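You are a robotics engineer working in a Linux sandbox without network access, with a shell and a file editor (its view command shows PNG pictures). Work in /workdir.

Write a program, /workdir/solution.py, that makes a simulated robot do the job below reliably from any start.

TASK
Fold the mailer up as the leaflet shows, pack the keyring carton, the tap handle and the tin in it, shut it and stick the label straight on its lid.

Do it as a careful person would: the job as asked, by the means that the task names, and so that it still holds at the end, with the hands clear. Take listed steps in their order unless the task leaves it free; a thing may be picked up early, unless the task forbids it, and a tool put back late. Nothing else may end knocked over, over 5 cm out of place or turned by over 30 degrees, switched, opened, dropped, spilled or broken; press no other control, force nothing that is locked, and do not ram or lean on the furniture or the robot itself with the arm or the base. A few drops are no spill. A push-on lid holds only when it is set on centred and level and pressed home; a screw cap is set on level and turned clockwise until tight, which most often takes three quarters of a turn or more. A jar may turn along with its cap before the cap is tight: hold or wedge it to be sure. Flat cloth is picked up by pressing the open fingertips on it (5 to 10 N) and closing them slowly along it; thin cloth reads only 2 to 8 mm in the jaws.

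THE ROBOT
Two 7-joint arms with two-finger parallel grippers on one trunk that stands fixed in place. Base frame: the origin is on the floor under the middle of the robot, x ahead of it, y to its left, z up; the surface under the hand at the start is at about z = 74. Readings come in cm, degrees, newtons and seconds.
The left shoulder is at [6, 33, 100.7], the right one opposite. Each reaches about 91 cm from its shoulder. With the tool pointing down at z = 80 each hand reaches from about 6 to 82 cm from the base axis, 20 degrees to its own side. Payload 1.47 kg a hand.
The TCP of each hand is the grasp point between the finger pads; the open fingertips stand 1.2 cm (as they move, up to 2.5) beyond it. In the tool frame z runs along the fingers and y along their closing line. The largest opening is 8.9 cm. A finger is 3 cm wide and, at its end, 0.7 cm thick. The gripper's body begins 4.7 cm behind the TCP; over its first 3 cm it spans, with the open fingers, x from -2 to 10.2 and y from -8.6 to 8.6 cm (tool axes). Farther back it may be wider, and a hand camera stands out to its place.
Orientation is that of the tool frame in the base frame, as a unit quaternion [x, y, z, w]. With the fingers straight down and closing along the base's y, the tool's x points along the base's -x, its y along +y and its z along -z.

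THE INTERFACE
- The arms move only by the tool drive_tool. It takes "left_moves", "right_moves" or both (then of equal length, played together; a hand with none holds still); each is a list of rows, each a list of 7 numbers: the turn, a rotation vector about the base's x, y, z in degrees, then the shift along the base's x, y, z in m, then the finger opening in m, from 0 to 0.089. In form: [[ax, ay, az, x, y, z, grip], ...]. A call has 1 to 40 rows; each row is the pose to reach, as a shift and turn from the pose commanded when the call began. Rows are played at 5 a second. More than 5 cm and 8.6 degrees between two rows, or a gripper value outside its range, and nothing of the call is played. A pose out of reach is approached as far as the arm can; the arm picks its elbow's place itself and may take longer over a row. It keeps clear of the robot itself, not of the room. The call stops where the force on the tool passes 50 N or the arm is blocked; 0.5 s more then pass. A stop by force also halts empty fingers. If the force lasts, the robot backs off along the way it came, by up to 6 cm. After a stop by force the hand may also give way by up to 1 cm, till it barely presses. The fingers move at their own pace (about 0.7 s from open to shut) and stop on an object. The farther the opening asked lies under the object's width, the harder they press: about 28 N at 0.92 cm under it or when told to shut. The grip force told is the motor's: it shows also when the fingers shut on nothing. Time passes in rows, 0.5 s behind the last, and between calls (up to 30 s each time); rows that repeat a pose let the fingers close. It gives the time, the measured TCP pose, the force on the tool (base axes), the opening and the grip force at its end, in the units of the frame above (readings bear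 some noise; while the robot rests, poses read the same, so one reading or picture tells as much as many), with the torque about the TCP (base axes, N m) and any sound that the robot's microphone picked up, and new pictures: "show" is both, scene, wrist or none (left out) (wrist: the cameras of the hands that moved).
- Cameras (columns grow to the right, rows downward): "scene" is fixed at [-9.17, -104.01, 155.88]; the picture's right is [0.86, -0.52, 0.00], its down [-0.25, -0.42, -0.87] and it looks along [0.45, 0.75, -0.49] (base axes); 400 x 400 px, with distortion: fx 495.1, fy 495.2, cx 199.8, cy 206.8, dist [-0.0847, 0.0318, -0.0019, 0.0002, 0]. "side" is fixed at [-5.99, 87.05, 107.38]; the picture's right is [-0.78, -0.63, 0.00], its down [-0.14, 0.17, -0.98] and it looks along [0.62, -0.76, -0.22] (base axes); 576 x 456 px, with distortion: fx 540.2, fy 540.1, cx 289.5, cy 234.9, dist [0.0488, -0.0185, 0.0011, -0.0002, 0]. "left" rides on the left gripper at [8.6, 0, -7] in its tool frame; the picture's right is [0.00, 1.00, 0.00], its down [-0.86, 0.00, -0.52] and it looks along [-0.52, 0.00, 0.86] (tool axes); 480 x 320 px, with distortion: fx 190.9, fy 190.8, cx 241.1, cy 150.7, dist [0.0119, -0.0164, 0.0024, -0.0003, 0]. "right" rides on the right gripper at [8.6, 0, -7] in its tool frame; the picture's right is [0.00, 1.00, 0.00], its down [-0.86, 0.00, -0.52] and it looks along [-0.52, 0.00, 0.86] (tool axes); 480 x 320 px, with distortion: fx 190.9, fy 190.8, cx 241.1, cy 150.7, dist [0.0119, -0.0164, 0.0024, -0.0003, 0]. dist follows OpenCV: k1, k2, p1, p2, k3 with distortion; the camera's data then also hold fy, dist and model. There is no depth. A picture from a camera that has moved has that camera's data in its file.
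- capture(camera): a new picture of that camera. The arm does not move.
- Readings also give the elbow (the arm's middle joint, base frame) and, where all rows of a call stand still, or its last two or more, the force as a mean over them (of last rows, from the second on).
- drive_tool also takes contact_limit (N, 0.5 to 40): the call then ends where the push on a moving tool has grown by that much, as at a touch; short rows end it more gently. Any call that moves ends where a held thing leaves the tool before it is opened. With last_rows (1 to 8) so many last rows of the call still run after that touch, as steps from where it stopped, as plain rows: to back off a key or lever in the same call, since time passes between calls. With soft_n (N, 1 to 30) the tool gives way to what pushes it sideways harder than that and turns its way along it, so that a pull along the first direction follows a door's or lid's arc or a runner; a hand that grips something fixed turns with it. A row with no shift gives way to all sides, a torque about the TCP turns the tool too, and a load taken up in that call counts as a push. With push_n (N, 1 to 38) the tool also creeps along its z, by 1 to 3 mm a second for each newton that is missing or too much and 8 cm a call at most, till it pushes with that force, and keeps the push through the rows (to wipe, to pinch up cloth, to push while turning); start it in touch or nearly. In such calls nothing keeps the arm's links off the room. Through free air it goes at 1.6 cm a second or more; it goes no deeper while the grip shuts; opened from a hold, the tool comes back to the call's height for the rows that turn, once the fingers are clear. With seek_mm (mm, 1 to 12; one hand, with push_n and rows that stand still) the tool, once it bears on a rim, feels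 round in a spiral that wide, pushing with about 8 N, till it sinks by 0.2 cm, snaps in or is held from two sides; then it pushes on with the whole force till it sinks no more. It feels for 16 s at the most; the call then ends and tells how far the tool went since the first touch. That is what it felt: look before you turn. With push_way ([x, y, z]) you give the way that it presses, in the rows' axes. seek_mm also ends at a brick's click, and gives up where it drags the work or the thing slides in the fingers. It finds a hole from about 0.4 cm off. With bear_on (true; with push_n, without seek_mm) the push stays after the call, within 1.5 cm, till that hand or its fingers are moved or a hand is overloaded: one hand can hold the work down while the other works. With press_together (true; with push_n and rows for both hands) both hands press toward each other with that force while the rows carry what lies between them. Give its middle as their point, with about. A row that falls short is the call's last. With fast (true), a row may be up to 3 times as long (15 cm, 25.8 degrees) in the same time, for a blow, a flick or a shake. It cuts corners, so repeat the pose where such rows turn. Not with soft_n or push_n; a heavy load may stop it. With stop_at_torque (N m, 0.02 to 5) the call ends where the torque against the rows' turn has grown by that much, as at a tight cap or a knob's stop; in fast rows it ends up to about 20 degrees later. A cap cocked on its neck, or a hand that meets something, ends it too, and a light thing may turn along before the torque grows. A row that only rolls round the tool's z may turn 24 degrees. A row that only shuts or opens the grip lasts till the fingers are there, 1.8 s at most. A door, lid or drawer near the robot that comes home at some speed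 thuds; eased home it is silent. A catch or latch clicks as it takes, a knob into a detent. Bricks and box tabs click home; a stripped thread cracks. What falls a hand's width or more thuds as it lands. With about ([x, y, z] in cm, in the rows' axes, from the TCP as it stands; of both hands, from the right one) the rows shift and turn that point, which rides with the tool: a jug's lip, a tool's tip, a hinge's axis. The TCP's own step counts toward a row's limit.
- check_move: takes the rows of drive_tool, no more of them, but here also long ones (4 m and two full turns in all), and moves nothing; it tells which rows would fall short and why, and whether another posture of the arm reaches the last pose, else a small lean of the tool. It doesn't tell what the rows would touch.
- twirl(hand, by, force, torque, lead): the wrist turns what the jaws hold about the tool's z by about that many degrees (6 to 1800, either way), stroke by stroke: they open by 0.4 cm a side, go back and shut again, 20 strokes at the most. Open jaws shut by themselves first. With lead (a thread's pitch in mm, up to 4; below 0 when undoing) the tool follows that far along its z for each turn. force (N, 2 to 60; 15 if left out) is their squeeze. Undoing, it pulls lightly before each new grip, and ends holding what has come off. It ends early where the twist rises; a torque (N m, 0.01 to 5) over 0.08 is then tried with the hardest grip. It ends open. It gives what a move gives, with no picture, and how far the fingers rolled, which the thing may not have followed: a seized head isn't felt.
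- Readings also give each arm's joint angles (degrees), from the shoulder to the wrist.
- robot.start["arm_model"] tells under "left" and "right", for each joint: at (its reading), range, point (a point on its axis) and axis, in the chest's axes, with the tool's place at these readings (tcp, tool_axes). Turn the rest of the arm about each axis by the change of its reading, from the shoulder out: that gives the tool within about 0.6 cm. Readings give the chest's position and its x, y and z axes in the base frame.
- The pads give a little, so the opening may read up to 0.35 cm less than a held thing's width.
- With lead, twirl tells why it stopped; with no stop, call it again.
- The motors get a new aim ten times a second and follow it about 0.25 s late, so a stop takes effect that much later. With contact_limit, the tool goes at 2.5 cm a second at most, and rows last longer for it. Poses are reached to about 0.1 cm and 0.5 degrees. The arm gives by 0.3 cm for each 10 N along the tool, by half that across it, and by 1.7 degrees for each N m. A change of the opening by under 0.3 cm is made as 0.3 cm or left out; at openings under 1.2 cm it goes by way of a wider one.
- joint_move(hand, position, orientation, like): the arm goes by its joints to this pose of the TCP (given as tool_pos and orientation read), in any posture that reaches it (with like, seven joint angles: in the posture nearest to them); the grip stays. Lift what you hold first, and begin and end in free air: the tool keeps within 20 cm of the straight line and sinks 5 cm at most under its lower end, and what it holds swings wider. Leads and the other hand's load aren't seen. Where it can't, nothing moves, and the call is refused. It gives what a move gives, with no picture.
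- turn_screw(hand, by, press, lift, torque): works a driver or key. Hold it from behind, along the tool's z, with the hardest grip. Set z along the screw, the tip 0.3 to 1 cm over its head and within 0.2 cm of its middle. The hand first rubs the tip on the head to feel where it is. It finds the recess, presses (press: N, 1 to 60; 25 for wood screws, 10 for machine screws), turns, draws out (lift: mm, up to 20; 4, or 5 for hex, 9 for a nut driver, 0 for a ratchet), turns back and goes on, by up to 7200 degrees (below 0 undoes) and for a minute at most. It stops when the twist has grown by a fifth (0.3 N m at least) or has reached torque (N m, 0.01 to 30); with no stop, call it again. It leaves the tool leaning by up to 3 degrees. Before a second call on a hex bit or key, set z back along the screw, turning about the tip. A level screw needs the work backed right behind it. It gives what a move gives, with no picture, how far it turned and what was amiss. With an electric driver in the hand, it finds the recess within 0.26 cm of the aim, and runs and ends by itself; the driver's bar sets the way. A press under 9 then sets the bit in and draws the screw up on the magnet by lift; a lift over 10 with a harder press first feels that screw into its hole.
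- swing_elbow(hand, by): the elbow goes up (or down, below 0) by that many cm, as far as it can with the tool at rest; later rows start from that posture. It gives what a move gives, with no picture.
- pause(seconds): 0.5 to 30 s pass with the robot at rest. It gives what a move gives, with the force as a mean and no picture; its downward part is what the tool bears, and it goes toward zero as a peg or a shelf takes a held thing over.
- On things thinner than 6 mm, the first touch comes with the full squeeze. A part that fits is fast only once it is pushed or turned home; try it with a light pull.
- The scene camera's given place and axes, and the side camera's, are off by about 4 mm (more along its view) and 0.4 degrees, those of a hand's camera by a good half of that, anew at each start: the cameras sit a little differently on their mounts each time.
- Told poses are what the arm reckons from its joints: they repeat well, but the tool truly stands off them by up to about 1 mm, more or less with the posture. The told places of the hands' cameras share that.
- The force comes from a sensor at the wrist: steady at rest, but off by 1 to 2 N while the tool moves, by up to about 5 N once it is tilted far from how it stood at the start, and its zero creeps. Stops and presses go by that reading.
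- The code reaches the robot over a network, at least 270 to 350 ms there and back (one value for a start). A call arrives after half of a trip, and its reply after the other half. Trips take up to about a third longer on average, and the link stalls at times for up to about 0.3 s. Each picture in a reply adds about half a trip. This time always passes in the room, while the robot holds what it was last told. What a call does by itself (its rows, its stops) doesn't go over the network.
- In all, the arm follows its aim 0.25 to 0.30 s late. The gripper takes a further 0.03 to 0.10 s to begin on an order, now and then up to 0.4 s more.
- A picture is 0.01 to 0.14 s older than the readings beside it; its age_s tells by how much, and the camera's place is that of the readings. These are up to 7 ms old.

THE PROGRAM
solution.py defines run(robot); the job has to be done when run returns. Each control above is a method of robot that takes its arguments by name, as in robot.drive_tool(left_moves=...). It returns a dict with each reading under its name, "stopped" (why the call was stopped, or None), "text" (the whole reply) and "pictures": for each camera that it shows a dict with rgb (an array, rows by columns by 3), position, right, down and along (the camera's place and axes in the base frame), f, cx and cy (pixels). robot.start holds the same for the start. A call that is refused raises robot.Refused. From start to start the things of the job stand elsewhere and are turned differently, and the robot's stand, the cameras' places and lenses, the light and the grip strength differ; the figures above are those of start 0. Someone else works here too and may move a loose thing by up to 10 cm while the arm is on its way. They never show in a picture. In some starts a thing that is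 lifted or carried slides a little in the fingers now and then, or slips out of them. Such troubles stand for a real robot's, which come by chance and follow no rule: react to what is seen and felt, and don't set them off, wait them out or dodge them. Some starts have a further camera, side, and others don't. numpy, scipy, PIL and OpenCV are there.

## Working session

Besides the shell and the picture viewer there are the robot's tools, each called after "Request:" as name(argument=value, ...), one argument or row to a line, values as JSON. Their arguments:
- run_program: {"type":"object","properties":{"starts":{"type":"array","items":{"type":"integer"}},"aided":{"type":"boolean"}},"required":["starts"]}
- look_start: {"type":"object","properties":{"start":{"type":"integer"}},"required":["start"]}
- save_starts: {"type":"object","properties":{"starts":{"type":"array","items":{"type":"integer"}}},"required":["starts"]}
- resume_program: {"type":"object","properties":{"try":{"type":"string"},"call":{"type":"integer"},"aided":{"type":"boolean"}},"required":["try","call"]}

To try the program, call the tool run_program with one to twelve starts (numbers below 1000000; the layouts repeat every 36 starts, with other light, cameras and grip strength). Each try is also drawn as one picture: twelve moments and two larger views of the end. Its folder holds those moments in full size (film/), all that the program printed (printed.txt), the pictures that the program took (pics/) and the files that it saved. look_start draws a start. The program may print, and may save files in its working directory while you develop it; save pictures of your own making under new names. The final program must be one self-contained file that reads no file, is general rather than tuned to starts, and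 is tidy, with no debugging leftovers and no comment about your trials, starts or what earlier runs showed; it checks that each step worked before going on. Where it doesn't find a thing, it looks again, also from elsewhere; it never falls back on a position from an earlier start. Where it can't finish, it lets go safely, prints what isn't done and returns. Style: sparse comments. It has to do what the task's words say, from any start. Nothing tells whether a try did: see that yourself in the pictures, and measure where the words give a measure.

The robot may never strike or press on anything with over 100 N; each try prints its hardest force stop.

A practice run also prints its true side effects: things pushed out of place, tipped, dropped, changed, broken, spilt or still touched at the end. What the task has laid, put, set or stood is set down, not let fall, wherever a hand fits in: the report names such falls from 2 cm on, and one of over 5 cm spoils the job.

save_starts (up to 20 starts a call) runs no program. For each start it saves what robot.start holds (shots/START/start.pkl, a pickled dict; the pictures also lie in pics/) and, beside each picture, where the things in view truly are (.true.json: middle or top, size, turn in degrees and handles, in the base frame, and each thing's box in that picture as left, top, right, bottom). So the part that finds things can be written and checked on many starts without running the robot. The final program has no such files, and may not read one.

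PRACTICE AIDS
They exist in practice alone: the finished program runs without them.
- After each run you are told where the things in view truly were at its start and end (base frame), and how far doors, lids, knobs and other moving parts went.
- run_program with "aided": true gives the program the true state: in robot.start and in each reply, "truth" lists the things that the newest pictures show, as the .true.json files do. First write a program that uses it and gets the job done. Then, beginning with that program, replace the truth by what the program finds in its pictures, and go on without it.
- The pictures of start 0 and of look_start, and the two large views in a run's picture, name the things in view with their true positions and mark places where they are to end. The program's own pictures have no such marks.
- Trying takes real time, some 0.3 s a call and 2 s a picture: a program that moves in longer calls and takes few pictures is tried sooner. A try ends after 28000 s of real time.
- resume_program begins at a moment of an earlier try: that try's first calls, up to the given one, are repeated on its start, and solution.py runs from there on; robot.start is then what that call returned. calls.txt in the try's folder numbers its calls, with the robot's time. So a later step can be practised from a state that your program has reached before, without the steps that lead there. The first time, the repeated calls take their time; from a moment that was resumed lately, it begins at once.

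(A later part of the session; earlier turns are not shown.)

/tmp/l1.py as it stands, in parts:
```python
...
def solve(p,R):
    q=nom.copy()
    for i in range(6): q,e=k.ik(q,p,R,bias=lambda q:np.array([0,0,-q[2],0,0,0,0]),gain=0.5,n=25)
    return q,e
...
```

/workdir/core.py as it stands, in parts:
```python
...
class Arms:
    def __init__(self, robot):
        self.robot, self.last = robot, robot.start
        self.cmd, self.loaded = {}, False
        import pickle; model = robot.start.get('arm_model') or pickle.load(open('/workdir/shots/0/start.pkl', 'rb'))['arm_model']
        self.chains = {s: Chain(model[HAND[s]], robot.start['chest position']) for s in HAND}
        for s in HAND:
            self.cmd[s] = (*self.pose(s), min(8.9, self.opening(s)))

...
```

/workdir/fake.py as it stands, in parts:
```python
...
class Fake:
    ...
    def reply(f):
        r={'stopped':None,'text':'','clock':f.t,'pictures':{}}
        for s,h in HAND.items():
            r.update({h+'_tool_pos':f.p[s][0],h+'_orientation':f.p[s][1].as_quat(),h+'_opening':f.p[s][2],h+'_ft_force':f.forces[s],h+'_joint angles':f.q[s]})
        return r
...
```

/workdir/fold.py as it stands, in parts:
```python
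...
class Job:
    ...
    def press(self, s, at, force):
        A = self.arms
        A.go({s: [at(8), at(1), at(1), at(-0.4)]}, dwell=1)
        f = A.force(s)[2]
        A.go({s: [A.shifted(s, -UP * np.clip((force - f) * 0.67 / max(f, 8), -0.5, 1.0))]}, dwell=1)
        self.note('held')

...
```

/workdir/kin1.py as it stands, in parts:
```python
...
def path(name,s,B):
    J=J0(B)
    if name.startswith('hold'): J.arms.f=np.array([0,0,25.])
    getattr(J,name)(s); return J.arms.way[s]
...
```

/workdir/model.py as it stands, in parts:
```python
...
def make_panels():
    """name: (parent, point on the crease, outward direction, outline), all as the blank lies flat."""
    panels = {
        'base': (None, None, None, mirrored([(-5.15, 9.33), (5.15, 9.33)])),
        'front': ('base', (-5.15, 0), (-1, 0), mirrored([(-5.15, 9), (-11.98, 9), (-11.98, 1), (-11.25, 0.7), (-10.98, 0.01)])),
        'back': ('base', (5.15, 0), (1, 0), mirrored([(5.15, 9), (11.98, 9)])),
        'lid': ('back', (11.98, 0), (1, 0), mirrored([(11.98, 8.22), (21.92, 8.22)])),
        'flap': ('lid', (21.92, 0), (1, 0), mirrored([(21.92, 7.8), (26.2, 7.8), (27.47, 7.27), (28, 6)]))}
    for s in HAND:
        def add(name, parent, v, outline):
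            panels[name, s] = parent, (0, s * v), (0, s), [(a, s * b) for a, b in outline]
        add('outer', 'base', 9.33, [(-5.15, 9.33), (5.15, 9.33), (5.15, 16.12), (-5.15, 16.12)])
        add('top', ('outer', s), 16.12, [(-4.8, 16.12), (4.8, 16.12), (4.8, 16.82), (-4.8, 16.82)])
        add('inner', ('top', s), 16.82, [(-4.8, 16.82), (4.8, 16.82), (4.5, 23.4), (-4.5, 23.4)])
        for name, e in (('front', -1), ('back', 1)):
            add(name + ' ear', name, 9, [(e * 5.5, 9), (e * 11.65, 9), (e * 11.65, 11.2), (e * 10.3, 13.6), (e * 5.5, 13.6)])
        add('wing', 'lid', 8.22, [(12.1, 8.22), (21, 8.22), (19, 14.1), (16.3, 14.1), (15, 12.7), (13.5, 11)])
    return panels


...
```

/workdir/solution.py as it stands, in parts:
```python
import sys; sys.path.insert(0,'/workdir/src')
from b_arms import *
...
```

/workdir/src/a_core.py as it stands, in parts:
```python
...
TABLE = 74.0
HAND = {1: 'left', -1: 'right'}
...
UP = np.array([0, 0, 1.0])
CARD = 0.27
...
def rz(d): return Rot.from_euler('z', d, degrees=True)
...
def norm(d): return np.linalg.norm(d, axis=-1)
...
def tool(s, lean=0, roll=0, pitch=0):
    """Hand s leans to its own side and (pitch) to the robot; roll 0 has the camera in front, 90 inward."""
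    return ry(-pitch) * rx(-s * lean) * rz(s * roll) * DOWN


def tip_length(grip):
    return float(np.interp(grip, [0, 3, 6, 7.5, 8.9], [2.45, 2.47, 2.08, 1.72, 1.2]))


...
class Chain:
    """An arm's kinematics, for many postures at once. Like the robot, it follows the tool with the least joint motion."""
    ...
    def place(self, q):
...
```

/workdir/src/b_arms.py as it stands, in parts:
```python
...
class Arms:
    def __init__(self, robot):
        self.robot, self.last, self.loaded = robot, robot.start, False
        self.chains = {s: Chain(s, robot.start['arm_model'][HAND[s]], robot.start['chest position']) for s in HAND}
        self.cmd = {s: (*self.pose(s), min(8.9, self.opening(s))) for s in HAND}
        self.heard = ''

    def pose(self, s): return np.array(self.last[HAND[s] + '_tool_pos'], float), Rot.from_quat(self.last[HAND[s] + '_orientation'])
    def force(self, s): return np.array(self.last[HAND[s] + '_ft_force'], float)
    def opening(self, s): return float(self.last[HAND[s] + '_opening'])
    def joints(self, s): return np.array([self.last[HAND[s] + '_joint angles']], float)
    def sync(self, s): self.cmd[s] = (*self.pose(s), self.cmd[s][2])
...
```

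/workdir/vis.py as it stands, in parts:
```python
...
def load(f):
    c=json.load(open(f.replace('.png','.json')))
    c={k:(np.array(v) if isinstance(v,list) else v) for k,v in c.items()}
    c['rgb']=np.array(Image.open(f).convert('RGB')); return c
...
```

Request:
run_program(
  starts=[0,3,9,13],
  aided=true,
)

```text
start 0: the program ran to its end; ended at 13 s after 9 calls; force stops 0; side effects: none; picture: runs/047_start0/film.png
truly, at the start (base frame, cm): mailer middle [41.9, -0.4, 74.1], turned -100.0 degrees; keyring carton middle [64.9, 17.5, 74.8], turned 1.0 degrees; mailer inside top [42.3, -0.4, 74.3], turned -100.0 degrees; tap handle middle [52.5, 32.3, 74.9], turned 118.0 degrees; tin middle [35.6, 27.1, 74.9], turned 21.0 degrees; label middle [54.5, -34.6, 81.6], turned -61.0 degrees; mailer right outer wall middle [39.7, -12.9, 74.1], turned to -0.0 degrees (shut 90.0, open 0.0); mailer left inner wall middle [45.3, 19.5, 74.1], turned to -0.0 degrees (shut 90.0, open 0.0); mailer right front ear middle [31.7, -10.0, 74.1], turned to -0.0 degrees (shut 90.0, open 0.0); mailer right wall top middle [39.0, -16.6, 74.1], turned to -0.0 degrees (shut 90.0, open 0.0); mailer right inner wall middle [38.4, -20.2, 74.1], turned to -0.0 degrees (shut 90.0, open 0.0); mailer left wall top middle [44.7, 15.9, 74.1], turned to -0.0 degrees (shut 90.0, open 0.0); mailer right back ear middle [48.2, -12.9, 74.1], turned to 0.0 degrees (shut 90.0, open 0.0); mailer front wall middle [33.5, 1.1, 74.1], turned to 0.0 degrees (shut 90.0, open 0.0); mailer back wall middle [50.3, -1.8, 74.1], turned to -0.0 degrees (shut 90.0, open 0.0); mailer left outer wall middle [44.1, 12.2, 74.1], turned to -0.0 degrees (shut 90.0, open 0.0)
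truly, at the end (base frame, cm): mailer middle [41.9, -0.4, 74.1], turned -100.0 degrees; keyring carton middle [64.9, 17.5, 74.8], turned 1.0 degrees; mailer inside top [42.3, -0.4, 74.3], turned -100.0 degrees; tap handle middle [52.5, 32.3, 74.9], turned 118.0 degrees; tin middle [35.6, 27.1, 74.9], turned 21.0 degrees; label middle [54.5, -34.6, 81.6], turned -61.0 degrees; label feeder middle [59.9, -31.7, 77.7], turned -61.0 degrees; mailer left inner wall middle [45.3, 19.5, 74.1], turned to -0.0 degrees (shut 90.0, open 0.0); mailer left wall top middle [44.7, 15.9, 74.1], turned to -0.0 degrees (shut 90.0, open 0.0); mailer right lid wing middle [56.7, -13.8, 74.1], turned to 0.0 degrees (shut 90.0, open 0.0); mailer right back ear middle [48.2, -12.9, 74.1], turned to 0.0 degrees (shut 90.0, open 0.0); mailer right inner wall middle [38.4, -20.2, 74.1], turned to -0.0 degrees (shut 90.0, open 0.0); mailer left outer wall middle [44.1, 12.2, 74.1], turned to -0.0 degrees (shut 90.0, open 0.0); mailer right wall top middle [39.0, -16.6, 74.1], turned to -0.0 degrees (shut 90.0, open 0.0); mailer left back ear middle [52.1, 9.3, 74.1], turned to 0.0 degrees (shut 90.0, open 0.0); mailer right outer wall middle [39.7, -12.9, 74.1], turned to -0.0 degrees (shut 90.0, open 0.0)
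truly, parts that move: mailer right outer wall turns from 90 (shut) to 0 (open) degrees: -0 at the start, -0 to -0 on the way, -0 at the end; mailer left inner wall turns from 90 (shut) to 0 (open) degrees: -0 at the start, -0 to -0 on the way, -0 at the end; mailer right front ear turns from 90 (shut) to 0 (open) degrees: -0 at the start, -0 to -0 on the way, -0 at the end; mailer right wall top turns from 90 (shut) to 0 (open) degrees: -0 at the start, -0 to -0 on the way, -0 at the end; mailer right inner wall turns from 90 (shut) to 0 (open) degrees: -0 at the start, -0 to -0 on the way, -0 at the end; mailer left wall top turns from 90 (shut) to 0 (open) degrees: -0 at the start, -0 to -0 on the way, -0 at the end; mailer right back ear turns from 90 (shut) to 0 (open) degrees: 0 at the start, 0 to 0 on the way, 0 at the end; mailer front wall turns from 90 (shut) to 0 (open) degrees: 0 at the start, 0 to 0 on the way, 0 at the end
12.2 [[  12.5   -2.1  -22.   100.9   36.5   88.8 -102.8]] [[  22.6   -2.6  -31.6  101.1   36.    88.2 -102.3]] ['scene', 'right', 'left', 'side']

start 3: the program ran to its end; ended at 17 s after 9 calls; force stops 0; side effects: none; picture: runs/047_start3/film.png
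truly, at the start (base frame, cm): mailer middle [57.7, 13.0, 74.1], turned -64.0 degrees; keyring carton middle [60.6, 46.0, 74.8], turned 128.0 degrees; mailer inside top [58.0, 13.2, 74.3], turned -64.0 degrees; tap handle middle [77.8, 49.0, 74.9], turned -71.0 degrees; tin middle [83.6, 36.9, 74.9], turned -82.0 degrees; label middle [74.5, -15.8, 81.6], turned -63.0 degrees; mailer right front ear middle [55.1, -0.8, 74.1], turned to -0.0 degrees (shut 90.0, open 0.0); mailer front wall middle [50.0, 9.3, 74.1], turned to 0.0 degrees (shut 90.0, open 0.0); mailer right outer wall middle [63.3, 1.6, 74.1], turned to -0.0 degrees (shut 90.0, open 0.0); mailer right wall top middle [65.0, -1.8, 74.1], turned to -0.0 degrees (shut 90.0, open 0.0); mailer left inner wall middle [48.7, 31.1, 74.1], turned to -0.0 degrees (shut 90.0, open 0.0); mailer right inner wall middle [66.6, -5.0, 74.1], turned to -0.0 degrees (shut 90.0, open 0.0); mailer left wall top middle [50.4, 27.8, 74.1], turned to -0.0 degrees (shut 90.0, open 0.0); mailer left outer wall middle [52.0, 24.5, 74.1], turned to -0.0 degrees (shut 90.0, open 0.0); mailer left front ear middle [45.1, 19.4, 74.1], turned to -0.0 degrees (shut 90.0, open 0.0); mailer left back ear middle [60.2, 26.9, 74.1], turned to 0.0 degrees (shut 90.0, open 0.0)
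truly, at the end (base frame, cm): mailer middle [57.7, 13.0, 74.1], turned -64.0 degrees; keyring carton middle [60.6, 46.0, 74.8], turned 128.0 degrees; mailer inside top [58.0, 13.2, 74.3], turned -64.0 degrees; tap handle middle [77.8, 49.0, 74.9], turned -71.0 degrees; tin middle [83.6, 36.9, 74.9], turned -82.0 degrees; label middle [74.5, -15.8, 81.6], turned -63.0 degrees; mailer left outer wall middle [52.0, 24.5, 74.1], turned to -0.0 degrees (shut 90.0, open 0.0); mailer left wall top middle [50.4, 27.8, 74.1], turned to -0.0 degrees (shut 90.0, open 0.0); mailer left inner wall middle [48.7, 31.1, 74.1], turned to -0.0 degrees (shut 90.0, open 0.0); mailer left back ear middle [60.2, 26.9, 74.1], turned to 0.0 degrees (shut 90.0, open 0.0); mailer left front ear middle [45.1, 19.4, 74.1], turned to -0.0 degrees (shut 90.0, open 0.0); mailer back wall middle [65.3, 16.8, 74.1], turned to -0.0 degrees (shut 90.0, open 0.0); mailer left lid wing middle [68.1, 30.1, 74.1], turned to 0.0 degrees (shut 90.0, open 0.0); mailer front wall middle [50.0, 9.3, 74.1], turned to 0.0 degrees (shut 90.0, open 0.0); mailer lid middle [72.8, 20.5, 74.1], turned to -0.0 degrees (shut 90.0, open 0.0)
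truly, parts that move: mailer right front ear turns from 90 (shut) to 0 (open) degrees: -0 at the start, -0 to -0 on the way, -0 at the end; mailer front wall turns from 90 (shut) to 0 (open) degrees: 0 at the start, 0 to 0 on the way, 0 at the end; mailer right outer wall turns from 90 (shut) to 0 (open) degrees: -0 at the start, -0 to -0 on the way, -0 at the end; mailer right wall top turns from 90 (shut) to 0 (open) degrees: -0 at the start, -0 to -0 on the way, -0 at the end; mailer left inner wall turns from 90 (shut) to 0 (open) degrees: -0 at the start, -0 to -0 on the way, -0 at the end; mailer right inner wall turns from 90 (shut) to 0 (open) degrees: -0 at the start, -0 to -0 on the way, -0 at the end; mailer left wall top turns from 90 (shut) to 0 (open) degrees: -0 at the start, -0 to -0 on the way, -0 at the end; mailer left outer wall turns from 90 (shut) to 0 (open) degrees: -0 at the start, -0 to -0 on the way, -0 at the end
16.8 [[ -44.8   -2.5   33.9  100.9   38.6   89.9 -104.4]] [[   1.5   -2.3  -11.2  101.    36.9   88.8 -102.9]] ['scene', 'right', 'left', 'side']

start 9: the program ran to its end; ended at 13 s after 9 calls; force stops 0; side effects: none; picture: runs/047_start9/film.png
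truly, at the start (base frame, cm): mailer middle [68.9, 0.5, 74.1], turned 110.0 degrees; keyring carton middle [74.9, 39.1, 74.8], turned -81.0 degrees; mailer inside top [68.5, 0.4, 74.3], turned 110.0 degrees; tap handle middle [55.7, 21.9, 74.9], turned 49.0 degrees; tin middle [55.7, 34.2, 74.9], turned 52.0 degrees; label middle [60.6, -31.8, 81.6], turned -76.0 degrees; mailer tuck flap middle [45.4, -7.9, 74.1], turned to -0.0 degrees (shut 90.0, open 0.0); mailer lid middle [52.9, -5.2, 74.1], turned to -0.0 degrees (shut 90.0, open 0.0); mailer left lid wing middle [56.6, -15.2, 74.1], turned to 0.0 degrees (shut 90.0, open 0.0); mailer back wall middle [60.8, -2.4, 74.1], turned to -0.0 degrees (shut 90.0, open 0.0); mailer right inner wall middle [62.1, 19.5, 74.1], turned to -0.0 degrees (shut 90.0, open 0.0); mailer right lid wing middle [49.4, 4.9, 74.1], turned to 0.0 degrees (shut 90.0, open 0.0); mailer left back ear middle [64.8, -12.9, 74.1], turned to 0.0 degrees (shut 90.0, open 0.0); mailer right wall top middle [63.3, 16.0, 74.1], turned to -0.0 degrees (shut 90.0, open 0.0); mailer right back ear middle [57.2, 8.3, 74.1], turned to 0.0 degrees (shut 90.0, open 0.0); mailer right outer wall middle [64.6, 12.5, 74.1], turned to -0.0 degrees (shut 90.0, open 0.0)
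truly, at the end (base frame, cm): mailer middle [68.9, 0.5, 74.1], turned 110.0 degrees; keyring carton middle [74.9, 39.1, 74.8], turned -81.0 degrees; mailer inside top [68.5, 0.4, 74.3], turned 110.0 degrees; tap handle middle [55.7, 21.9, 74.9], turned 49.0 degrees; tin middle [55.7, 34.2, 74.9], turned 52.0 degrees; label middle [60.6, -31.8, 81.6], turned -76.0 degrees; label feeder middle [66.5, -30.2, 77.7], turned -76.0 degrees; mailer left lid wing middle [56.6, -15.2, 74.1], turned to 0.0 degrees (shut 90.0, open 0.0); mailer right inner wall middle [62.1, 19.5, 74.1], turned to -0.0 degrees (shut 90.0, open 0.0); mailer right wall top middle [63.3, 16.0, 74.1], turned to -0.0 degrees (shut 90.0, open 0.0); mailer left back ear middle [64.8, -12.9, 74.1], turned to 0.0 degrees (shut 90.0, open 0.0); mailer right back ear middle [57.2, 8.3, 74.1], turned to 0.0 degrees (shut 90.0, open 0.0); mailer right outer wall middle [64.6, 12.5, 74.1], turned to -0.0 degrees (shut 90.0, open 0.0); mailer tuck flap middle [45.4, -7.9, 74.1], turned to -0.0 degrees (shut 90.0, open 0.0); mailer lid middle [52.9, -5.2, 74.1], turned to -0.0 degrees (shut 90.0, open 0.0); mailer right lid wing middle [49.4, 4.9, 74.1], turned to 0.0 degrees (shut 90.0, open 0.0)
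truly, parts that move: mailer tuck flap turns from 90 (shut) to 0 (open) degrees: -0 at the start, -0 to -0 on the way, -0 at the end; mailer lid turns from 90 (shut) to 0 (open) degrees: -0 at the start, -0 to -0 on the way, -0 at the end; mailer left lid wing turns from 90 (shut) to 0 (open) degrees: 0 at the start, 0 to 0 on the way, 0 at the end; mailer back wall turns from 90 (shut) to 0 (open) degrees: -0 at the start, -0 to -0 on the way, -0 at the end; mailer right inner wall turns from 90 (shut) to 0 (open) degrees: -0 at the start, -0 to -0 on the way, -0 at the end; mailer right lid wing turns from 90 (shut) to 0 (open) degrees: 0 at the start, 0 to 0 on the way, 0 at the end; mailer left back ear turns from 90 (shut) to 0 (open) degrees: 0 at the start, 0 to 0 on the way, 0 at the end; mailer right wall top turns from 90 (shut) to 0 (open) degrees: -0 at the start, -0 to -0 on the way, -0 at the end
12.7 [[ 86.7 -33.1 -74.9 103.4   5.1  77.3 -78.8]] [[   4.2   -2.3  -14.   101.1   36.9   88.8 -102.9]] ['scene', 'right', 'left', 'side']

start 13: the program ran to its end; ended at 18 s after 9 calls; force stops 0; side effects: none; picture: runs/047_start13/film.png
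truly, at the start (base frame, cm): mailer middle [51.9, -17.2, 74.1], turned -89.0 degrees; keyring carton middle [78.0, 8.1, 74.8], turned 130.0 degrees; mailer inside top [52.3, -17.2, 74.3], turned -89.0 degrees; tap handle middle [62.8, 6.7, 74.9], turned -32.0 degrees; tin middle [71.9, 27.9, 74.9], turned -97.0 degrees; label middle [65.7, -47.6, 81.6], turned -94.0 degrees; mailer front wall middle [43.4, -17.4, 74.1], turned to -0.0 degrees (shut 90.0, open 0.0); mailer right front ear middle [43.8, -28.6, 74.1], turned to -0.0 degrees (shut 90.0, open 0.0); mailer right outer wall middle [52.2, -29.9, 74.1], turned to -0.0 degrees (shut 90.0, open 0.0); mailer left front ear middle [43.3, -6.1, 74.1], turned to -0.0 degrees (shut 90.0, open 0.0); mailer right wall top middle [52.3, -33.7, 74.1], turned to -0.0 degrees (shut 90.0, open 0.0); mailer right inner wall middle [52.4, -37.3, 74.1], turned to -0.0 degrees (shut 90.0, open 0.0); mailer back wall middle [60.5, -17.0, 74.1], turned to -0.0 degrees (shut 90.0, open 0.0); mailer left outer wall middle [51.7, -4.4, 74.1], turned to -0.0 degrees (shut 90.0, open 0.0); mailer right back ear middle [60.6, -28.3, 74.1], turned to 0.0 degrees (shut 90.0, open 0.0); mailer left wall top middle [51.6, -0.7, 74.1], turned to -0.0 degrees (shut 90.0, open 0.0)
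truly, at the end (base frame, cm): mailer middle [51.9, -17.2, 74.1], turned -89.0 degrees; keyring carton middle [78.0, 8.1, 74.8], turned 130.0 degrees; mailer inside top [52.3, -17.2, 74.3], turned -89.0 degrees; tap handle middle [62.8, 6.7, 74.9], turned -32.0 degrees; tin middle [71.9, 27.9, 74.9], turned -97.0 degrees; label middle [65.7, -47.6, 81.6], turned -94.0 degrees; mailer right outer wall middle [52.2, -29.9, 74.1], turned to -0.0 degrees (shut 90.0, open 0.0); mailer right wall top middle [52.3, -33.7, 74.1], turned to -0.0 degrees (shut 90.0, open 0.0); mailer right front ear middle [43.8, -28.6, 74.1], turned to -0.0 degrees (shut 90.0, open 0.0); mailer right back ear middle [60.6, -28.3, 74.1], turned to 0.0 degrees (shut 90.0, open 0.0); mailer right inner wall middle [52.4, -37.3, 74.1], turned to -0.0 degrees (shut 90.0, open 0.0); mailer front wall middle [43.4, -17.4, 74.1], turned to -0.0 degrees (shut 90.0, open 0.0); mailer back wall middle [60.5, -17.0, 74.1], turned to -0.0 degrees (shut 90.0, open 0.0); mailer right lid wing middle [69.1, -27.5, 74.1], turned to 0.0 degrees (shut 90.0, open 0.0); mailer lid middle [68.9, -16.8, 74.1], turned to -0.0 degrees (shut 90.0, open 0.0); mailer left outer wall middle [51.7, -4.4, 74.1], turned to -0.0 degrees (shut 90.0, open 0.0)
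truly, parts that move: mailer front wall turns from 90 (shut) to 0 (open) degrees: -0 at the start, -0 to -0 on the way, -0 at the end; mailer right front ear turns from 90 (shut) to 0 (open) degrees: -0 at the start, -0 to -0 on the way, -0 at the end; mailer right outer wall turns from 90 (shut) to 0 (open) degrees: -0 at the start, -0 to -0 on the way, -0 at the end; mailer left front ear turns from 90 (shut) to 0 (open) degrees: -0 at the start, -0 to -0 on the way, -0 at the end; mailer right wall top turns from 90 (shut) to 0 (open) degrees: -0 at the start, -0 to -0 on the way, -0 at the end; mailer right inner wall turns from 90 (shut) to 0 (open) degrees: -0 at the start, -0 to -0 on the way, -0 at the end; mailer back wall turns from 90 (shut) to 0 (open) degrees: -0 at the start, -0 to -0 on the way, -0 at the end; mailer left outer wall turns from 90 (shut) to 0 (open) degrees: -0 at the start, -0 to -0 on the way, -0 at the end
17.2 [[   3.4   -2.2  -13.   101.1   37.    88.7 -103.3]] [[ 67.9  -8.8 -72.3 101.9  29.8  84.7 -97.9]] ['scene', 'right', 'left', 'side']
```

```bash
cd /workdir && ls runs/047_start0 runs/047_start0/pics | head -30; python3 - <<'E'
import pickle,numpy as np
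from PIL import Image
rows=[]
for s in (0,3,9,13):
    D=pickle.load(open(f'/workdir/runs/047_start{s}/survey.pkl','rb'))
    rows.append(np.hstack([d['pic']['rgb'] for d in D if d['name']!='scene']))
Image.fromarray(np.vstack(rows)).resize((1600,1067),Image.LANCZOS).save('/tmp/m.png')
E
```

```text
runs/047_start0:
calls.txt
film
film.png
pics
printed.txt
solution.py
survey.pkl

runs/047_start0/pics:
000_left.json
000_left.png
000_right.json
000_right.png
000_scene.json
000_scene.png
000_side.json
000_side.png
004_left.json
004_left.png
005_right.json
005_right.png
006_scene.json
006_scene.png
008_left.json
008_left.png
010_right.json
010_right.png
```

View /tmp/m.png

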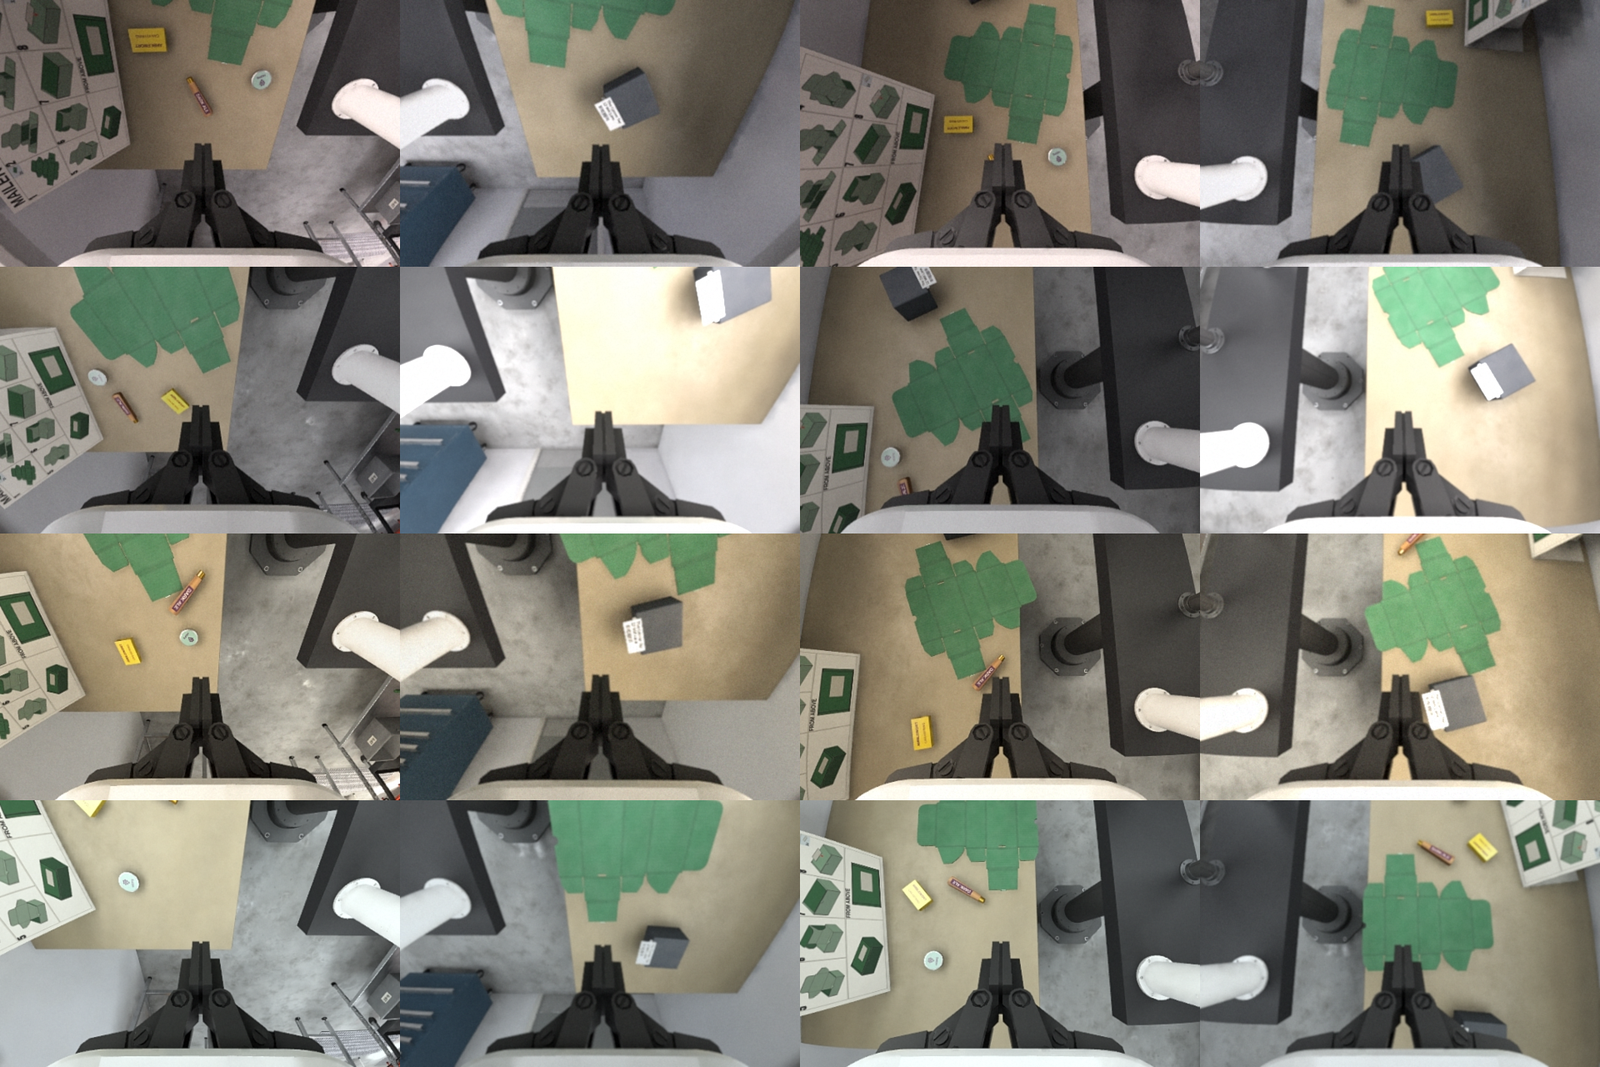

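```bash
cd /workdir
cat > src/c_mailer.py <<'E'
from a_core import *


def mirrored(half): return half + [(u, -v) for u, v in half[::-1]]


def make_panels():
    """name: (parent, point on the crease, outward direction, outline), all as the blank lies flat."""
    panels = {
        'base': (None, None, None, mirrored([(-5.15, 9.33), (5.15, 9.33)])),
        'front': ('base', (-5.15, 0), (-1, 0), mirrored([(-5.15, 9), (-11.98, 9), (-11.98, 1), (-11.25, 0.7), (-10.98, 0.01)])),
        'back': ('base', (5.15, 0), (1, 0), mirrored([(5.15, 9), (11.98, 9)])),
        'lid': ('back', (11.98, 0), (1, 0), mirrored([(11.98, 8.22), (21.92, 8.22)])),
        'flap': ('lid', (21.92, 0), (1, 0), mirrored([(21.92, 7.8), (26.2, 7.8), (27.47, 7.27), (28, 6)]))}
    for s in HAND:
        def add(name, parent, v, outline):
            panels[name, s] = parent, (0, s * v), (0, s), [(a, s * b) for a, b in outline]
        add('outer', 'base', 9.33, [(-5.15, 9.33), (5.15, 9.33), (5.15, 16.12), (-5.15, 16.12)])
        add('top', ('outer', s), 16.12, [(-4.8, 16.12), (4.8, 16.12), (4.8, 16.82), (-4.8, 16.82)])
        add('inner', ('top', s), 16.82, [(-4.8, 16.82), (4.8, 16.82), (4.5, 23.4), (-4.5, 23.4)])
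        for name, e in (('front', -1), ('back', 1)):
            add(name + ' ear', name, 9, [(e * 5.5, 9), (e * 11.65, 9), (e * 11.65, 11.2), (e * 10.3, 13.6), (e * 5.5, 13.6)])
        add('wing', 'lid', 8.22, [(12.1, 8.22), (21, 8.22), (19, 14.1), (16.3, 14.1), (15, 12.7), (13.5, 11)])
    return panels


PANELS = make_panels()
CREASES = list(PANELS)[1:]


class Plan:
    """A raster of a level area: cell (i, j) lies at corner + (i, j) * cell."""

    def __init__(self, corner, size, cell):
        self.corner, self.cell = np.array(corner, float), cell
        self.shape = tuple(int(n / cell) + 1 for n in size)

    def points(self, z):
        grid = np.moveaxis(np.indices(self.shape), 0, -1) * self.cell + self.corner
        return np.dstack([grid, np.full(self.shape, z)])

    def paint(self, outlines):
        raster = np.zeros(self.shape, np.uint8)
        for k, outline in enumerate(outlines):
            corners = (np.array(outline)[:, 1::-1] - self.corner[::-1]) / self.cell
            cv2.fillPoly(raster, [np.round(16 * corners).astype(np.int32)], k + 1, shift=4)
        return raster

    def gaps(self, outlines):
        """The distance of each cell from the outlines; below zero inside them."""
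        inside = (self.paint(outlines) > 0).astype(np.uint8)
        return self.cell * (cv2.distanceTransform(1 - inside, cv2.DIST_L2, 5) - cv2.distanceTransform(inside, cv2.DIST_L2, 5))

    def read(self, raster, points):
        index = np.clip((points[..., :2] - self.corner) / self.cell + 0.5, 0, np.array(self.shape) - 1).astype(int)
        return raster[index[..., 0], index[..., 1]]


def rim(outline, spacing):
    """Points along an outline, and the outward direction at each."""
    corners = np.array(outline, float)
    sides = np.roll(corners, -1, 0) - corners
    sense = np.sign(np.sum(corners[:, 0] * sides[:, 1] - corners[:, 1] * sides[:, 0]))
    rows = [[*(a + d * (k + 0.5) / n), *(sense * d[::-1] * [1, -1] / norm(d))]
            for a, d, n in zip(corners, sides, np.round(norm(sides) / spacing).astype(int)) for k in range(n)]
    return np.hsplit(np.reshape(rows, (-1, 4)), 2)


def rectangle(u0, u1, v0, v1): return [(u0, v0), (u1, v0), (u1, v1), (u0, v1)]


SHEET = Plan((-13, -25), (42, 50), 0.05)
OWNER = SHEET.paint([panel[3] for panel in PANELS.values()])


class Mailer:
    """The mailer's shape for a state: x, y and yaw, then the angles of CREASES."""

    def __init__(self):
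        rims = [rim(panel[3], 0.8) for panel in PANELS.values()]
        self.panel = np.concatenate([np.full(len(points), k) for k, (points, _) in enumerate(rims)])
        self.flat, self.outward = (np.concatenate(part) for part in zip(*rims))
        self.cut = SHEET.read(OWNER, self.flat + 0.17 * self.outward) == 0

    def places(self, state):
        """For each panel, the turn and shift that take the flat blank's middle plane to where it stands."""
        places = {'base': (rz(state[2]).as_matrix(), np.array([*state[:2], TABLE + CARD / 2]))}
        axes = np.cross([(*PANELS[name][2], 0) for name in CREASES], UP)
        for name, turn in zip(CREASES, Rot.from_rotvec(axes * np.radians(state[3:])[:, None]).as_matrix()):
            (M, t), point = places[PANELS[name][0]], np.array([*PANELS[name][1], 0.0])
            places[name] = M @ turn, t + M @ (point - turn @ point)
        return [np.array(part) for part in zip(*places.values())]

    def edges(self, state, eye):
        """Points on the edges of the faces turned to the eye, with the directions along and off the edge."""
        M, t = (part[self.panel] for part in self.places(state))
        points, outward, face = t + np.einsum('nij,nj->ni', M[..., :2], self.flat), np.einsum('nij,nj->ni', M[..., :2], self.outward), M[..., 2]
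        side = np.sign(np.sum((eye - points) * face, 1))[:, None]
        return points + side * face * CARD / 2, np.cross(face, outward), outward

    def depths(self, state, eye, points):
        """Where the sight lines through the points meet each panel, as parts of the way to the point."""
        M, t = self.places(state)
        start, way = np.einsum('ki,kij->kj', eye - t, M), np.einsum('ni,kij->nkj', points - eye, M)
        part = (np.sign(start[:, 2]) * CARD / 2 - start[:, 2]) / np.where(way[..., 2] == 0, 1e-9, way[..., 2])
        met = SHEET.read(OWNER, start + part[..., None] * way) == np.arange(1, len(M) + 1)
        return np.where(met & (part > 0), part, np.inf)

    def telling(self, state, eye):
        """Which edge points end a green face, as seen from the eye: on the outline, and on brown cuts within it."""
        points, along, outward = self.edges(state, eye)
        sight = (points - eye) / norm(points - eye)[:, None]
        across = np.cross(along, sight)
        broad = np.sum(across * outward, 1)
        across *= (np.sign(broad) / np.maximum(norm(across), 1e-6))[:, None]
        seen = self.depths(state, eye, points - 0.2 * outward).min(1) > 1 - 0.15 / norm(points - eye)
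        beyond = self.depths(state, eye, points + 0.45 * across).min(1)
        seen &= (np.abs(broad) > 0.2) & (beyond > 1 - 0.5 / norm(points - eye))
        outline = seen & np.isinf(beyond)
        return outline, seen & ~outline & self.cut & (np.sum(sight * outward, 1) < -0.45)
E
cat > src/d_eyes.py <<'E'
from c_mailer import *


def block(x, y, z): return np.array([(a, b, c) for a in x for b in y for c in z], float)


def robot_solids(arms):
    """Both arms and hands, as the corners of convex pieces."""
    solids = []
    for s in HAND:
        (p, R), half = arms.pose(s), arms.opening(s) / 2
        tip, wide = tip_length(2 * half), 6.2 + 0.58 * half
        parts = [block((-2.2, 3.9), (-5.5, 5.5), (-4.5, -7.5)), block((-5.9, 3.9), (-5.5, 5.5), (-7.5, -14)),
                 block((3.9, 10.4), (-2.4, 2.4), (-6.3, -13))]
        for e in (1, -1):
            knuckle = block((-1.7, 1.7), (e * (half - 0.2), e * (half + 1.5)), (tip - 4.3,))
            parts.append(np.r_[knuckle, block((-1.7, 1.7), (e * (half - 0.2), e * (half + 0.9)), (tip + 0.15,))])
            parts.append(np.r_[knuckle, block((-2.1, 2.1), (0, e * wide), (tip - 6.3, -7))])
        solids += [p + R.apply(part) for part in parts]
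        joints = arms.chains[s].place(arms.joints(s))[2][0]
        bones = [joints[0] - 30 * UP, joints[0], joints[3], joints[5], joints[6] - R.apply([0, 0, 9]), p - R.apply([0, 0, 17])]
        for a, b, r in zip(bones, bones[1:], (7, 7, 6, 5.5, 4.5)):
            ball = np.r_[block(*[(-r, r)] * 3) * 0.65, 1.1 * r * np.eye(3), -1.1 * r * np.eye(3)]
            solids += [np.r_[a + (b - a) * t + ball, a + (b - a) * (t + 0.25) + ball] for t in (0, 0.25, 0.5, 0.75)]
    return solids


def lookup(image, pixels, outside=0.0):
    shape, pixels = pixels.shape[:-1], pixels.reshape(-1, 2).astype(np.float32)
    padded = np.r_[pixels, np.zeros((-len(pixels) % 1024, 2), np.float32)].reshape(-1, 1024, 2)
    values = cv2.remap(image, padded, None, cv2.INTER_LINEAR, borderValue=(outside,) * 4)
    return values.reshape(-1, *image.shape[2:])[:len(pixels)].reshape(shape + image.shape[2:])


class View:
    """A picture. mount is the camera's error, shared by its pictures: a shift and a turn in its own axes."""

    def __init__(self, name, picture, mount, solids):
        self.name, self.mount, self.eye = name, mount, np.array(picture['position'], float)
        self.axes = np.array([picture[k] for k in ('right', 'down', 'along')], float)
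        self.focal, self.middle = np.array([picture['f'], picture.get('fy', picture['f'])]), np.array([picture['cx'], picture['cy']]) - 0.5
        self.lens = picture.get('dist', np.zeros(5))
        self.rgb = cv2.GaussianBlur(picture['rgb'].astype(np.float32), (0, 0), 0.6)
        r, g, b = np.moveaxis(self.rgb, -1, 0)
        self.tint = g - r
        self.green = np.clip(np.minimum(g - r, 2 * (g - b)) / (g + r + 20) / 0.1 - 0.4, 0, 1)
        self.robot = np.full(r.shape, 1e3, np.float32)
        for depth, solid in sorted(((norm(solid - self.eye).min(), solid) for solid in solids), key=lambda d: -d[0]):
            if ((solid - self.eye) @ self.axes[2]).min() > 0.8:
                cv2.fillConvexPoly(self.robot, cv2.convexHull(np.round(self.project(solid)).astype(np.int32)), float(depth))
        self.robot = cv2.erode(self.robot, np.ones((5, 5)))

    def project(self, points, change=0):
        mount = self.mount + change
        d = ((points - self.eye) @ self.axes.T - mount[:3]) @ Rot.from_rotvec(np.radians(mount[3:])).as_matrix()
        x, y = (d[..., k] / np.maximum(d[..., 2], 0.1) for k in (0, 1))
        k1, k2, p1, p2, k3 = self.lens
        r2 = np.minimum(x * x + y * y, 2.6)
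        bent = 1 + r2 * (k1 + r2 * (k2 + r2 * k3))
        x, y = np.clip(x, -9, 9), np.clip(y, -9, 9)
        return np.stack([x * bent + 2 * p1 * x * y + p2 * (r2 + 2 * x * x),
                         y * bent + 2 * p2 * x * y + p1 * (r2 + 2 * y * y)], -1) * self.focal + self.middle

    def shows(self, points):
        pixels = self.project(points)
        inside = ((pixels > 2) & (pixels < np.array(self.robot.shape[::-1]) - 3)).all(-1)
        return inside & (lookup(self.robot, pixels) > norm(points - self.eye) + 2)

    def across(self, points, along, outward):
        """The pixels of edge points, and the outward direction across the edge in the picture."""
        pixels = self.project(points)
        normal = (self.project(points + 0.1 * along) - pixels)[:, ::-1] * [1, -1]
        normal *= np.sign(np.sum(normal * (self.project(points + 0.1 * outward) - pixels), 1))[:, None]
        return pixels, normal / np.maximum(norm(normal), 1e-9)[:, None]

    def steps(self, image, inside, pixels, normal, reach):
        """Where within reach the image falls most steeply going outward, and by how much."""
        way = np.arange(-reach - 2, reach + 2.01, 0.5)
        line = pixels[:, None] + way[:, None] * normal[:, None]
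        values, held = lookup(image, line), lookup(inside, line)
        fall = (values[:, 1:-5] - values[:, 5:-1]) * (held[:, :-6] > 0.5)
        fall = np.maximum(fall, 0)
        best = (fall * np.exp(-0.5 * (way[3:-3] / reach) ** 2))[:, 1:-1].argmax(1) + 1
        a, b, c = (fall[np.arange(len(fall)), best + k] for k in (-1, 0, 1))
        return way[best + 3] + np.clip(0.25 * (c - a) / np.maximum(2 * b - a - c, 1e-3), -0.5, 0.5), b * (b >= a) * (b >= c)


def refine(views, edges, chosen, contrast, start, spread, reaches, calibrate=False):
    """Fits a shape's state to the edges in the views; with calibrate, the cameras' mounts too.

    Returns the state, its standard errors and the share of the edge points that were found in their place.
    """
    free, state = np.flatnonzero(spread), start.astype(float)
    mounts = {view.name: view.mount for view in views} if calibrate else {}
    prior = 1 / np.concatenate([spread[free]] + [np.repeat([0.22, 0.22] if name in HAND.values() else [0.5, 0.4], 3) for name in mounts])
    for reach in reaches:
        normal_matrix, found = np.diag(prior ** 2), []
        gradient = prior ** 2 * np.concatenate([(start - state)[free]] + [-mount for mount in mounts.values()])
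        for view in views:
            points, along, outward = edges(state, view.eye)
            keep = chosen(state, view.eye) & view.shows(points)
            if keep.sum() < 5:
                continue
            points = points[keep]
            pixels, normal = view.across(points, along[keep], outward[keep])
            span = max(1.5, round(2 * reach * view.focal[0] / np.median(norm(points - view.eye))) / 2)
            miss, fall = view.steps(*contrast(view), pixels, normal, span)
            moved = [view.project(edges(state + 0.01 * np.eye(len(state))[k], view.eye)[0][keep]) for k in free]
            moved += [view.project(points, 0.01 * (name == view.name) * row) for name in mounts for row in np.eye(6)]
            J = np.sum((np.array(moved) - pixels) * normal, 2).T / 0.01
            slack = max(0.6, span / 3)
            weight = np.clip(fall / 12 - 0.4, 0, 1) / (1 + (miss / slack) ** 2) / (4 * slack ** 2)
            normal_matrix += J.T @ (weight[:, None] * J)
            gradient += J.T @ (weight * miss)
            found += list((fall > 6) & (np.abs(miss) < 1.3))
        change = np.linalg.solve(normal_matrix, gradient)
        state[free] += change[:len(free)]
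        for mount, part in zip(mounts.values(), change[len(free):].reshape(-1, 6)):
            mount += part
    errors = np.zeros(len(state))
    errors[free] = np.sqrt(np.diag(np.linalg.inv(normal_matrix)))[:len(free)]
    return state, errors, np.mean(found) if len(found) > 20 else 0
E
cat > vt.py <<'E'
import sys,pickle,time,json,glob
sys.path.insert(0,'/workdir/src')
from d_eyes import *
from b_arms import *
from PIL import Image
np.set_printoptions(precision=2,suppress=True,linewidth=170)
ST0=pickle.load(open('/workdir/shots/0/start.pkl','rb'))
class Shot(Arms):
    def __init__(A,d):
        A.d=d; A.chains={s:Chain(s,ST0['arm_model'][HAND[s]],ST0['chest position']) for s in HAND}
    def pose(A,s): return A.d['pose'][s][0],Rot.from_quat(A.d['pose'][s][1])
    def opening(A,s): return A.d['pose'][s][2]
    def joints(A,s): return np.reshape(A.d['q'][s],(1,7))
def views_of(D,mounts=None):
    mounts={} if mounts is None else mounts
    return [View(d['name'],d['pic'],mounts.setdefault(d['name'],np.zeros(6)),robot_solids(Shot(d))) for d in D]
def start_shots(s):
    r=pickle.load(open(f'/workdir/shots/{s}/start.pkl','rb'))
    return [dict(name=n,pic=p,q={s:r[h+'_joint angles'] for s,h in HAND.items()},pose={s:(np.array(r[h+'_tool_pos']),r[h+'_orientation'],r[h+'_opening']) for s,h in HAND.items()}) for n,p in r['pictures'].items()]
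M=Mailer()
def draw(v,state=None,z=2,crop=None):
    im=np.clip(v.rgb,0,255).astype(np.uint8); im[v.robot<900]=im[v.robot<900]*0.7+[60,0,0]
    im=cv2.resize(im,None,fx=z,fy=z,interpolation=cv2.INTER_CUBIC)
    if state is not None:
        P=M.edges(state,v.eye)[0]; o,c=M.telling(state,v.eye); k=v.shows(P); px=(v.project(P)+0.5)*z-0.5
        for m,col in ((o&k,(255,0,255)),(c&k,(255,255,0))):
            for p in px[m]: cv2.circle(im,tuple(np.round(p*4).astype(int)),4,col,-1,shift=2)
    return im
def sheet(ims,n):
    h=max(i.shape[0] for i in ims); w=max(i.shape[1] for i in ims); out=np.zeros((h*((len(ims)+n-1)//n),w*n,3),np.uint8)
    for k,i in enumerate(ims): out[k//n*h:k//n*h+i.shape[0],k%n*w:k%n*w+i.shape[1]]=i
    Image.fromarray(out).save('/tmp/m.png')
E
cat > t1.py <<'E'
from vt import *
poses=pickle.load(open('poses.pkl','rb'))
for s in (0,3,9,13):
    D=pickle.load(open(f'runs/047_start{s}/survey.pkl','rb')); mounts={}; V=views_of(D,mounts)
    true=np.r_[poses[s][0],poses[s][1],np.zeros(16)]; x0=true+np.r_[0.8,-0.6,2,np.zeros(16)]
    ch=lambda st,e: M.telling(st,e)[0]; con=lambda v:(v.tint,v.green); sp=np.r_[3,3,6,np.zeros(16)]
    t=time.time()
    for v in V: print(v.name,(refine([v],M.edges,ch,con,x0,sp,(2,1,.5,.3,.3))[0]-true)[:3],end=' ')
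    x,e,f=refine(V,M.edges,ch,con,x0,sp,(2,1.5,1,.5,.3,.3),True); print('\n',s,(x-true)[:3],e[:3],f,mounts,time.time()-t)
sheet([draw(v,x,1.5) for v in V[1:]],2)
E
python3 t1.py
```

```text
left [-0.34  0.17 -0.08] right [-0.25 -0.17  0.46] scene [-0.02 -1.32  0.02] left [-0.33  0.17 -0.05] right [-0.11 -0.18  0.31] 
 0 [-0.18 -0.04  0.06] [0.18 0.13 0.11] 0.6127023661270237 {'left': array([-0.08, -0.03, -0.18,  0.08, -0.06, -0.08]), 'right': array([-0.03, -0.06, -0.01,  0.04, -0.07,  0.13]), 'scene': array([-0.18, -0.14, -0.26,  0.23, -0.23,  0.08])} 0.49336719512939453
left [-0.25 -0.25 -0.37] right [ 0.8 -0.6  2. ] scene [ 0.22 -0.26 -0.35] left [-0.15 -0.26 -0.14] right [0.1  0.04 0.07] 
 3 [ 0.03  0.03 -0.07] [0.19 0.17 0.13] 0.5661764705882353 {'left': array([-0.1 ,  0.17, -0.11, -0.1 , -0.08, -0.08]), 'right': array([-0.09,  0.08, -0.17,  0.03, -0.03, -0.02]), 'scene': array([ 0.01,  0.04,  0.05, -0.13, -0.06, -0.2 ])} 0.4523642063140869
left [-0.    0.25  0.1 ] right [ 0.04  0.27 -0.16] scene [ 0.3  -0.7  -0.17] left [-0.1   0.14  0.24] right [ 0.02  0.29 -0.22] 
 9 [ 0.04  0.18 -0.02] [0.19 0.13 0.11] 0.5703703703703704 {'left': array([ 0.01,  0.09, -0.24, -0.04, -0.15,  0.17]), 'right': array([ 0.01,  0.08, -0.01, -0.06,  0.06, -0.1 ]), 'scene': array([-0.09, -0.12,  0.2 ,  0.16, -0.24,  0.06])} 0.47971463203430176
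left [ 0.8 -0.6  2. ] right [ 0.34 -0.3  -0.4 ] scene [ 0.16 -0.58  0.19] left [-0.09 -0.18 -0.19] right [ 0.22 -0.35 -0.17] 
 13 [ 0.1  -0.18 -0.07] [0.2  0.17 0.12] 0.6121212121212121 {'left': array([-0.08, -0.01,  0.05, -0.  , -0.07, -0.06]), 'right': array([-0.09, -0.08, -0.21,  0.05, -0.02, -0.19]), 'scene': array([ 0.  , -0.04,  0.16,  0.11, -0.07,  0.25])} 0.4466557502746582
```

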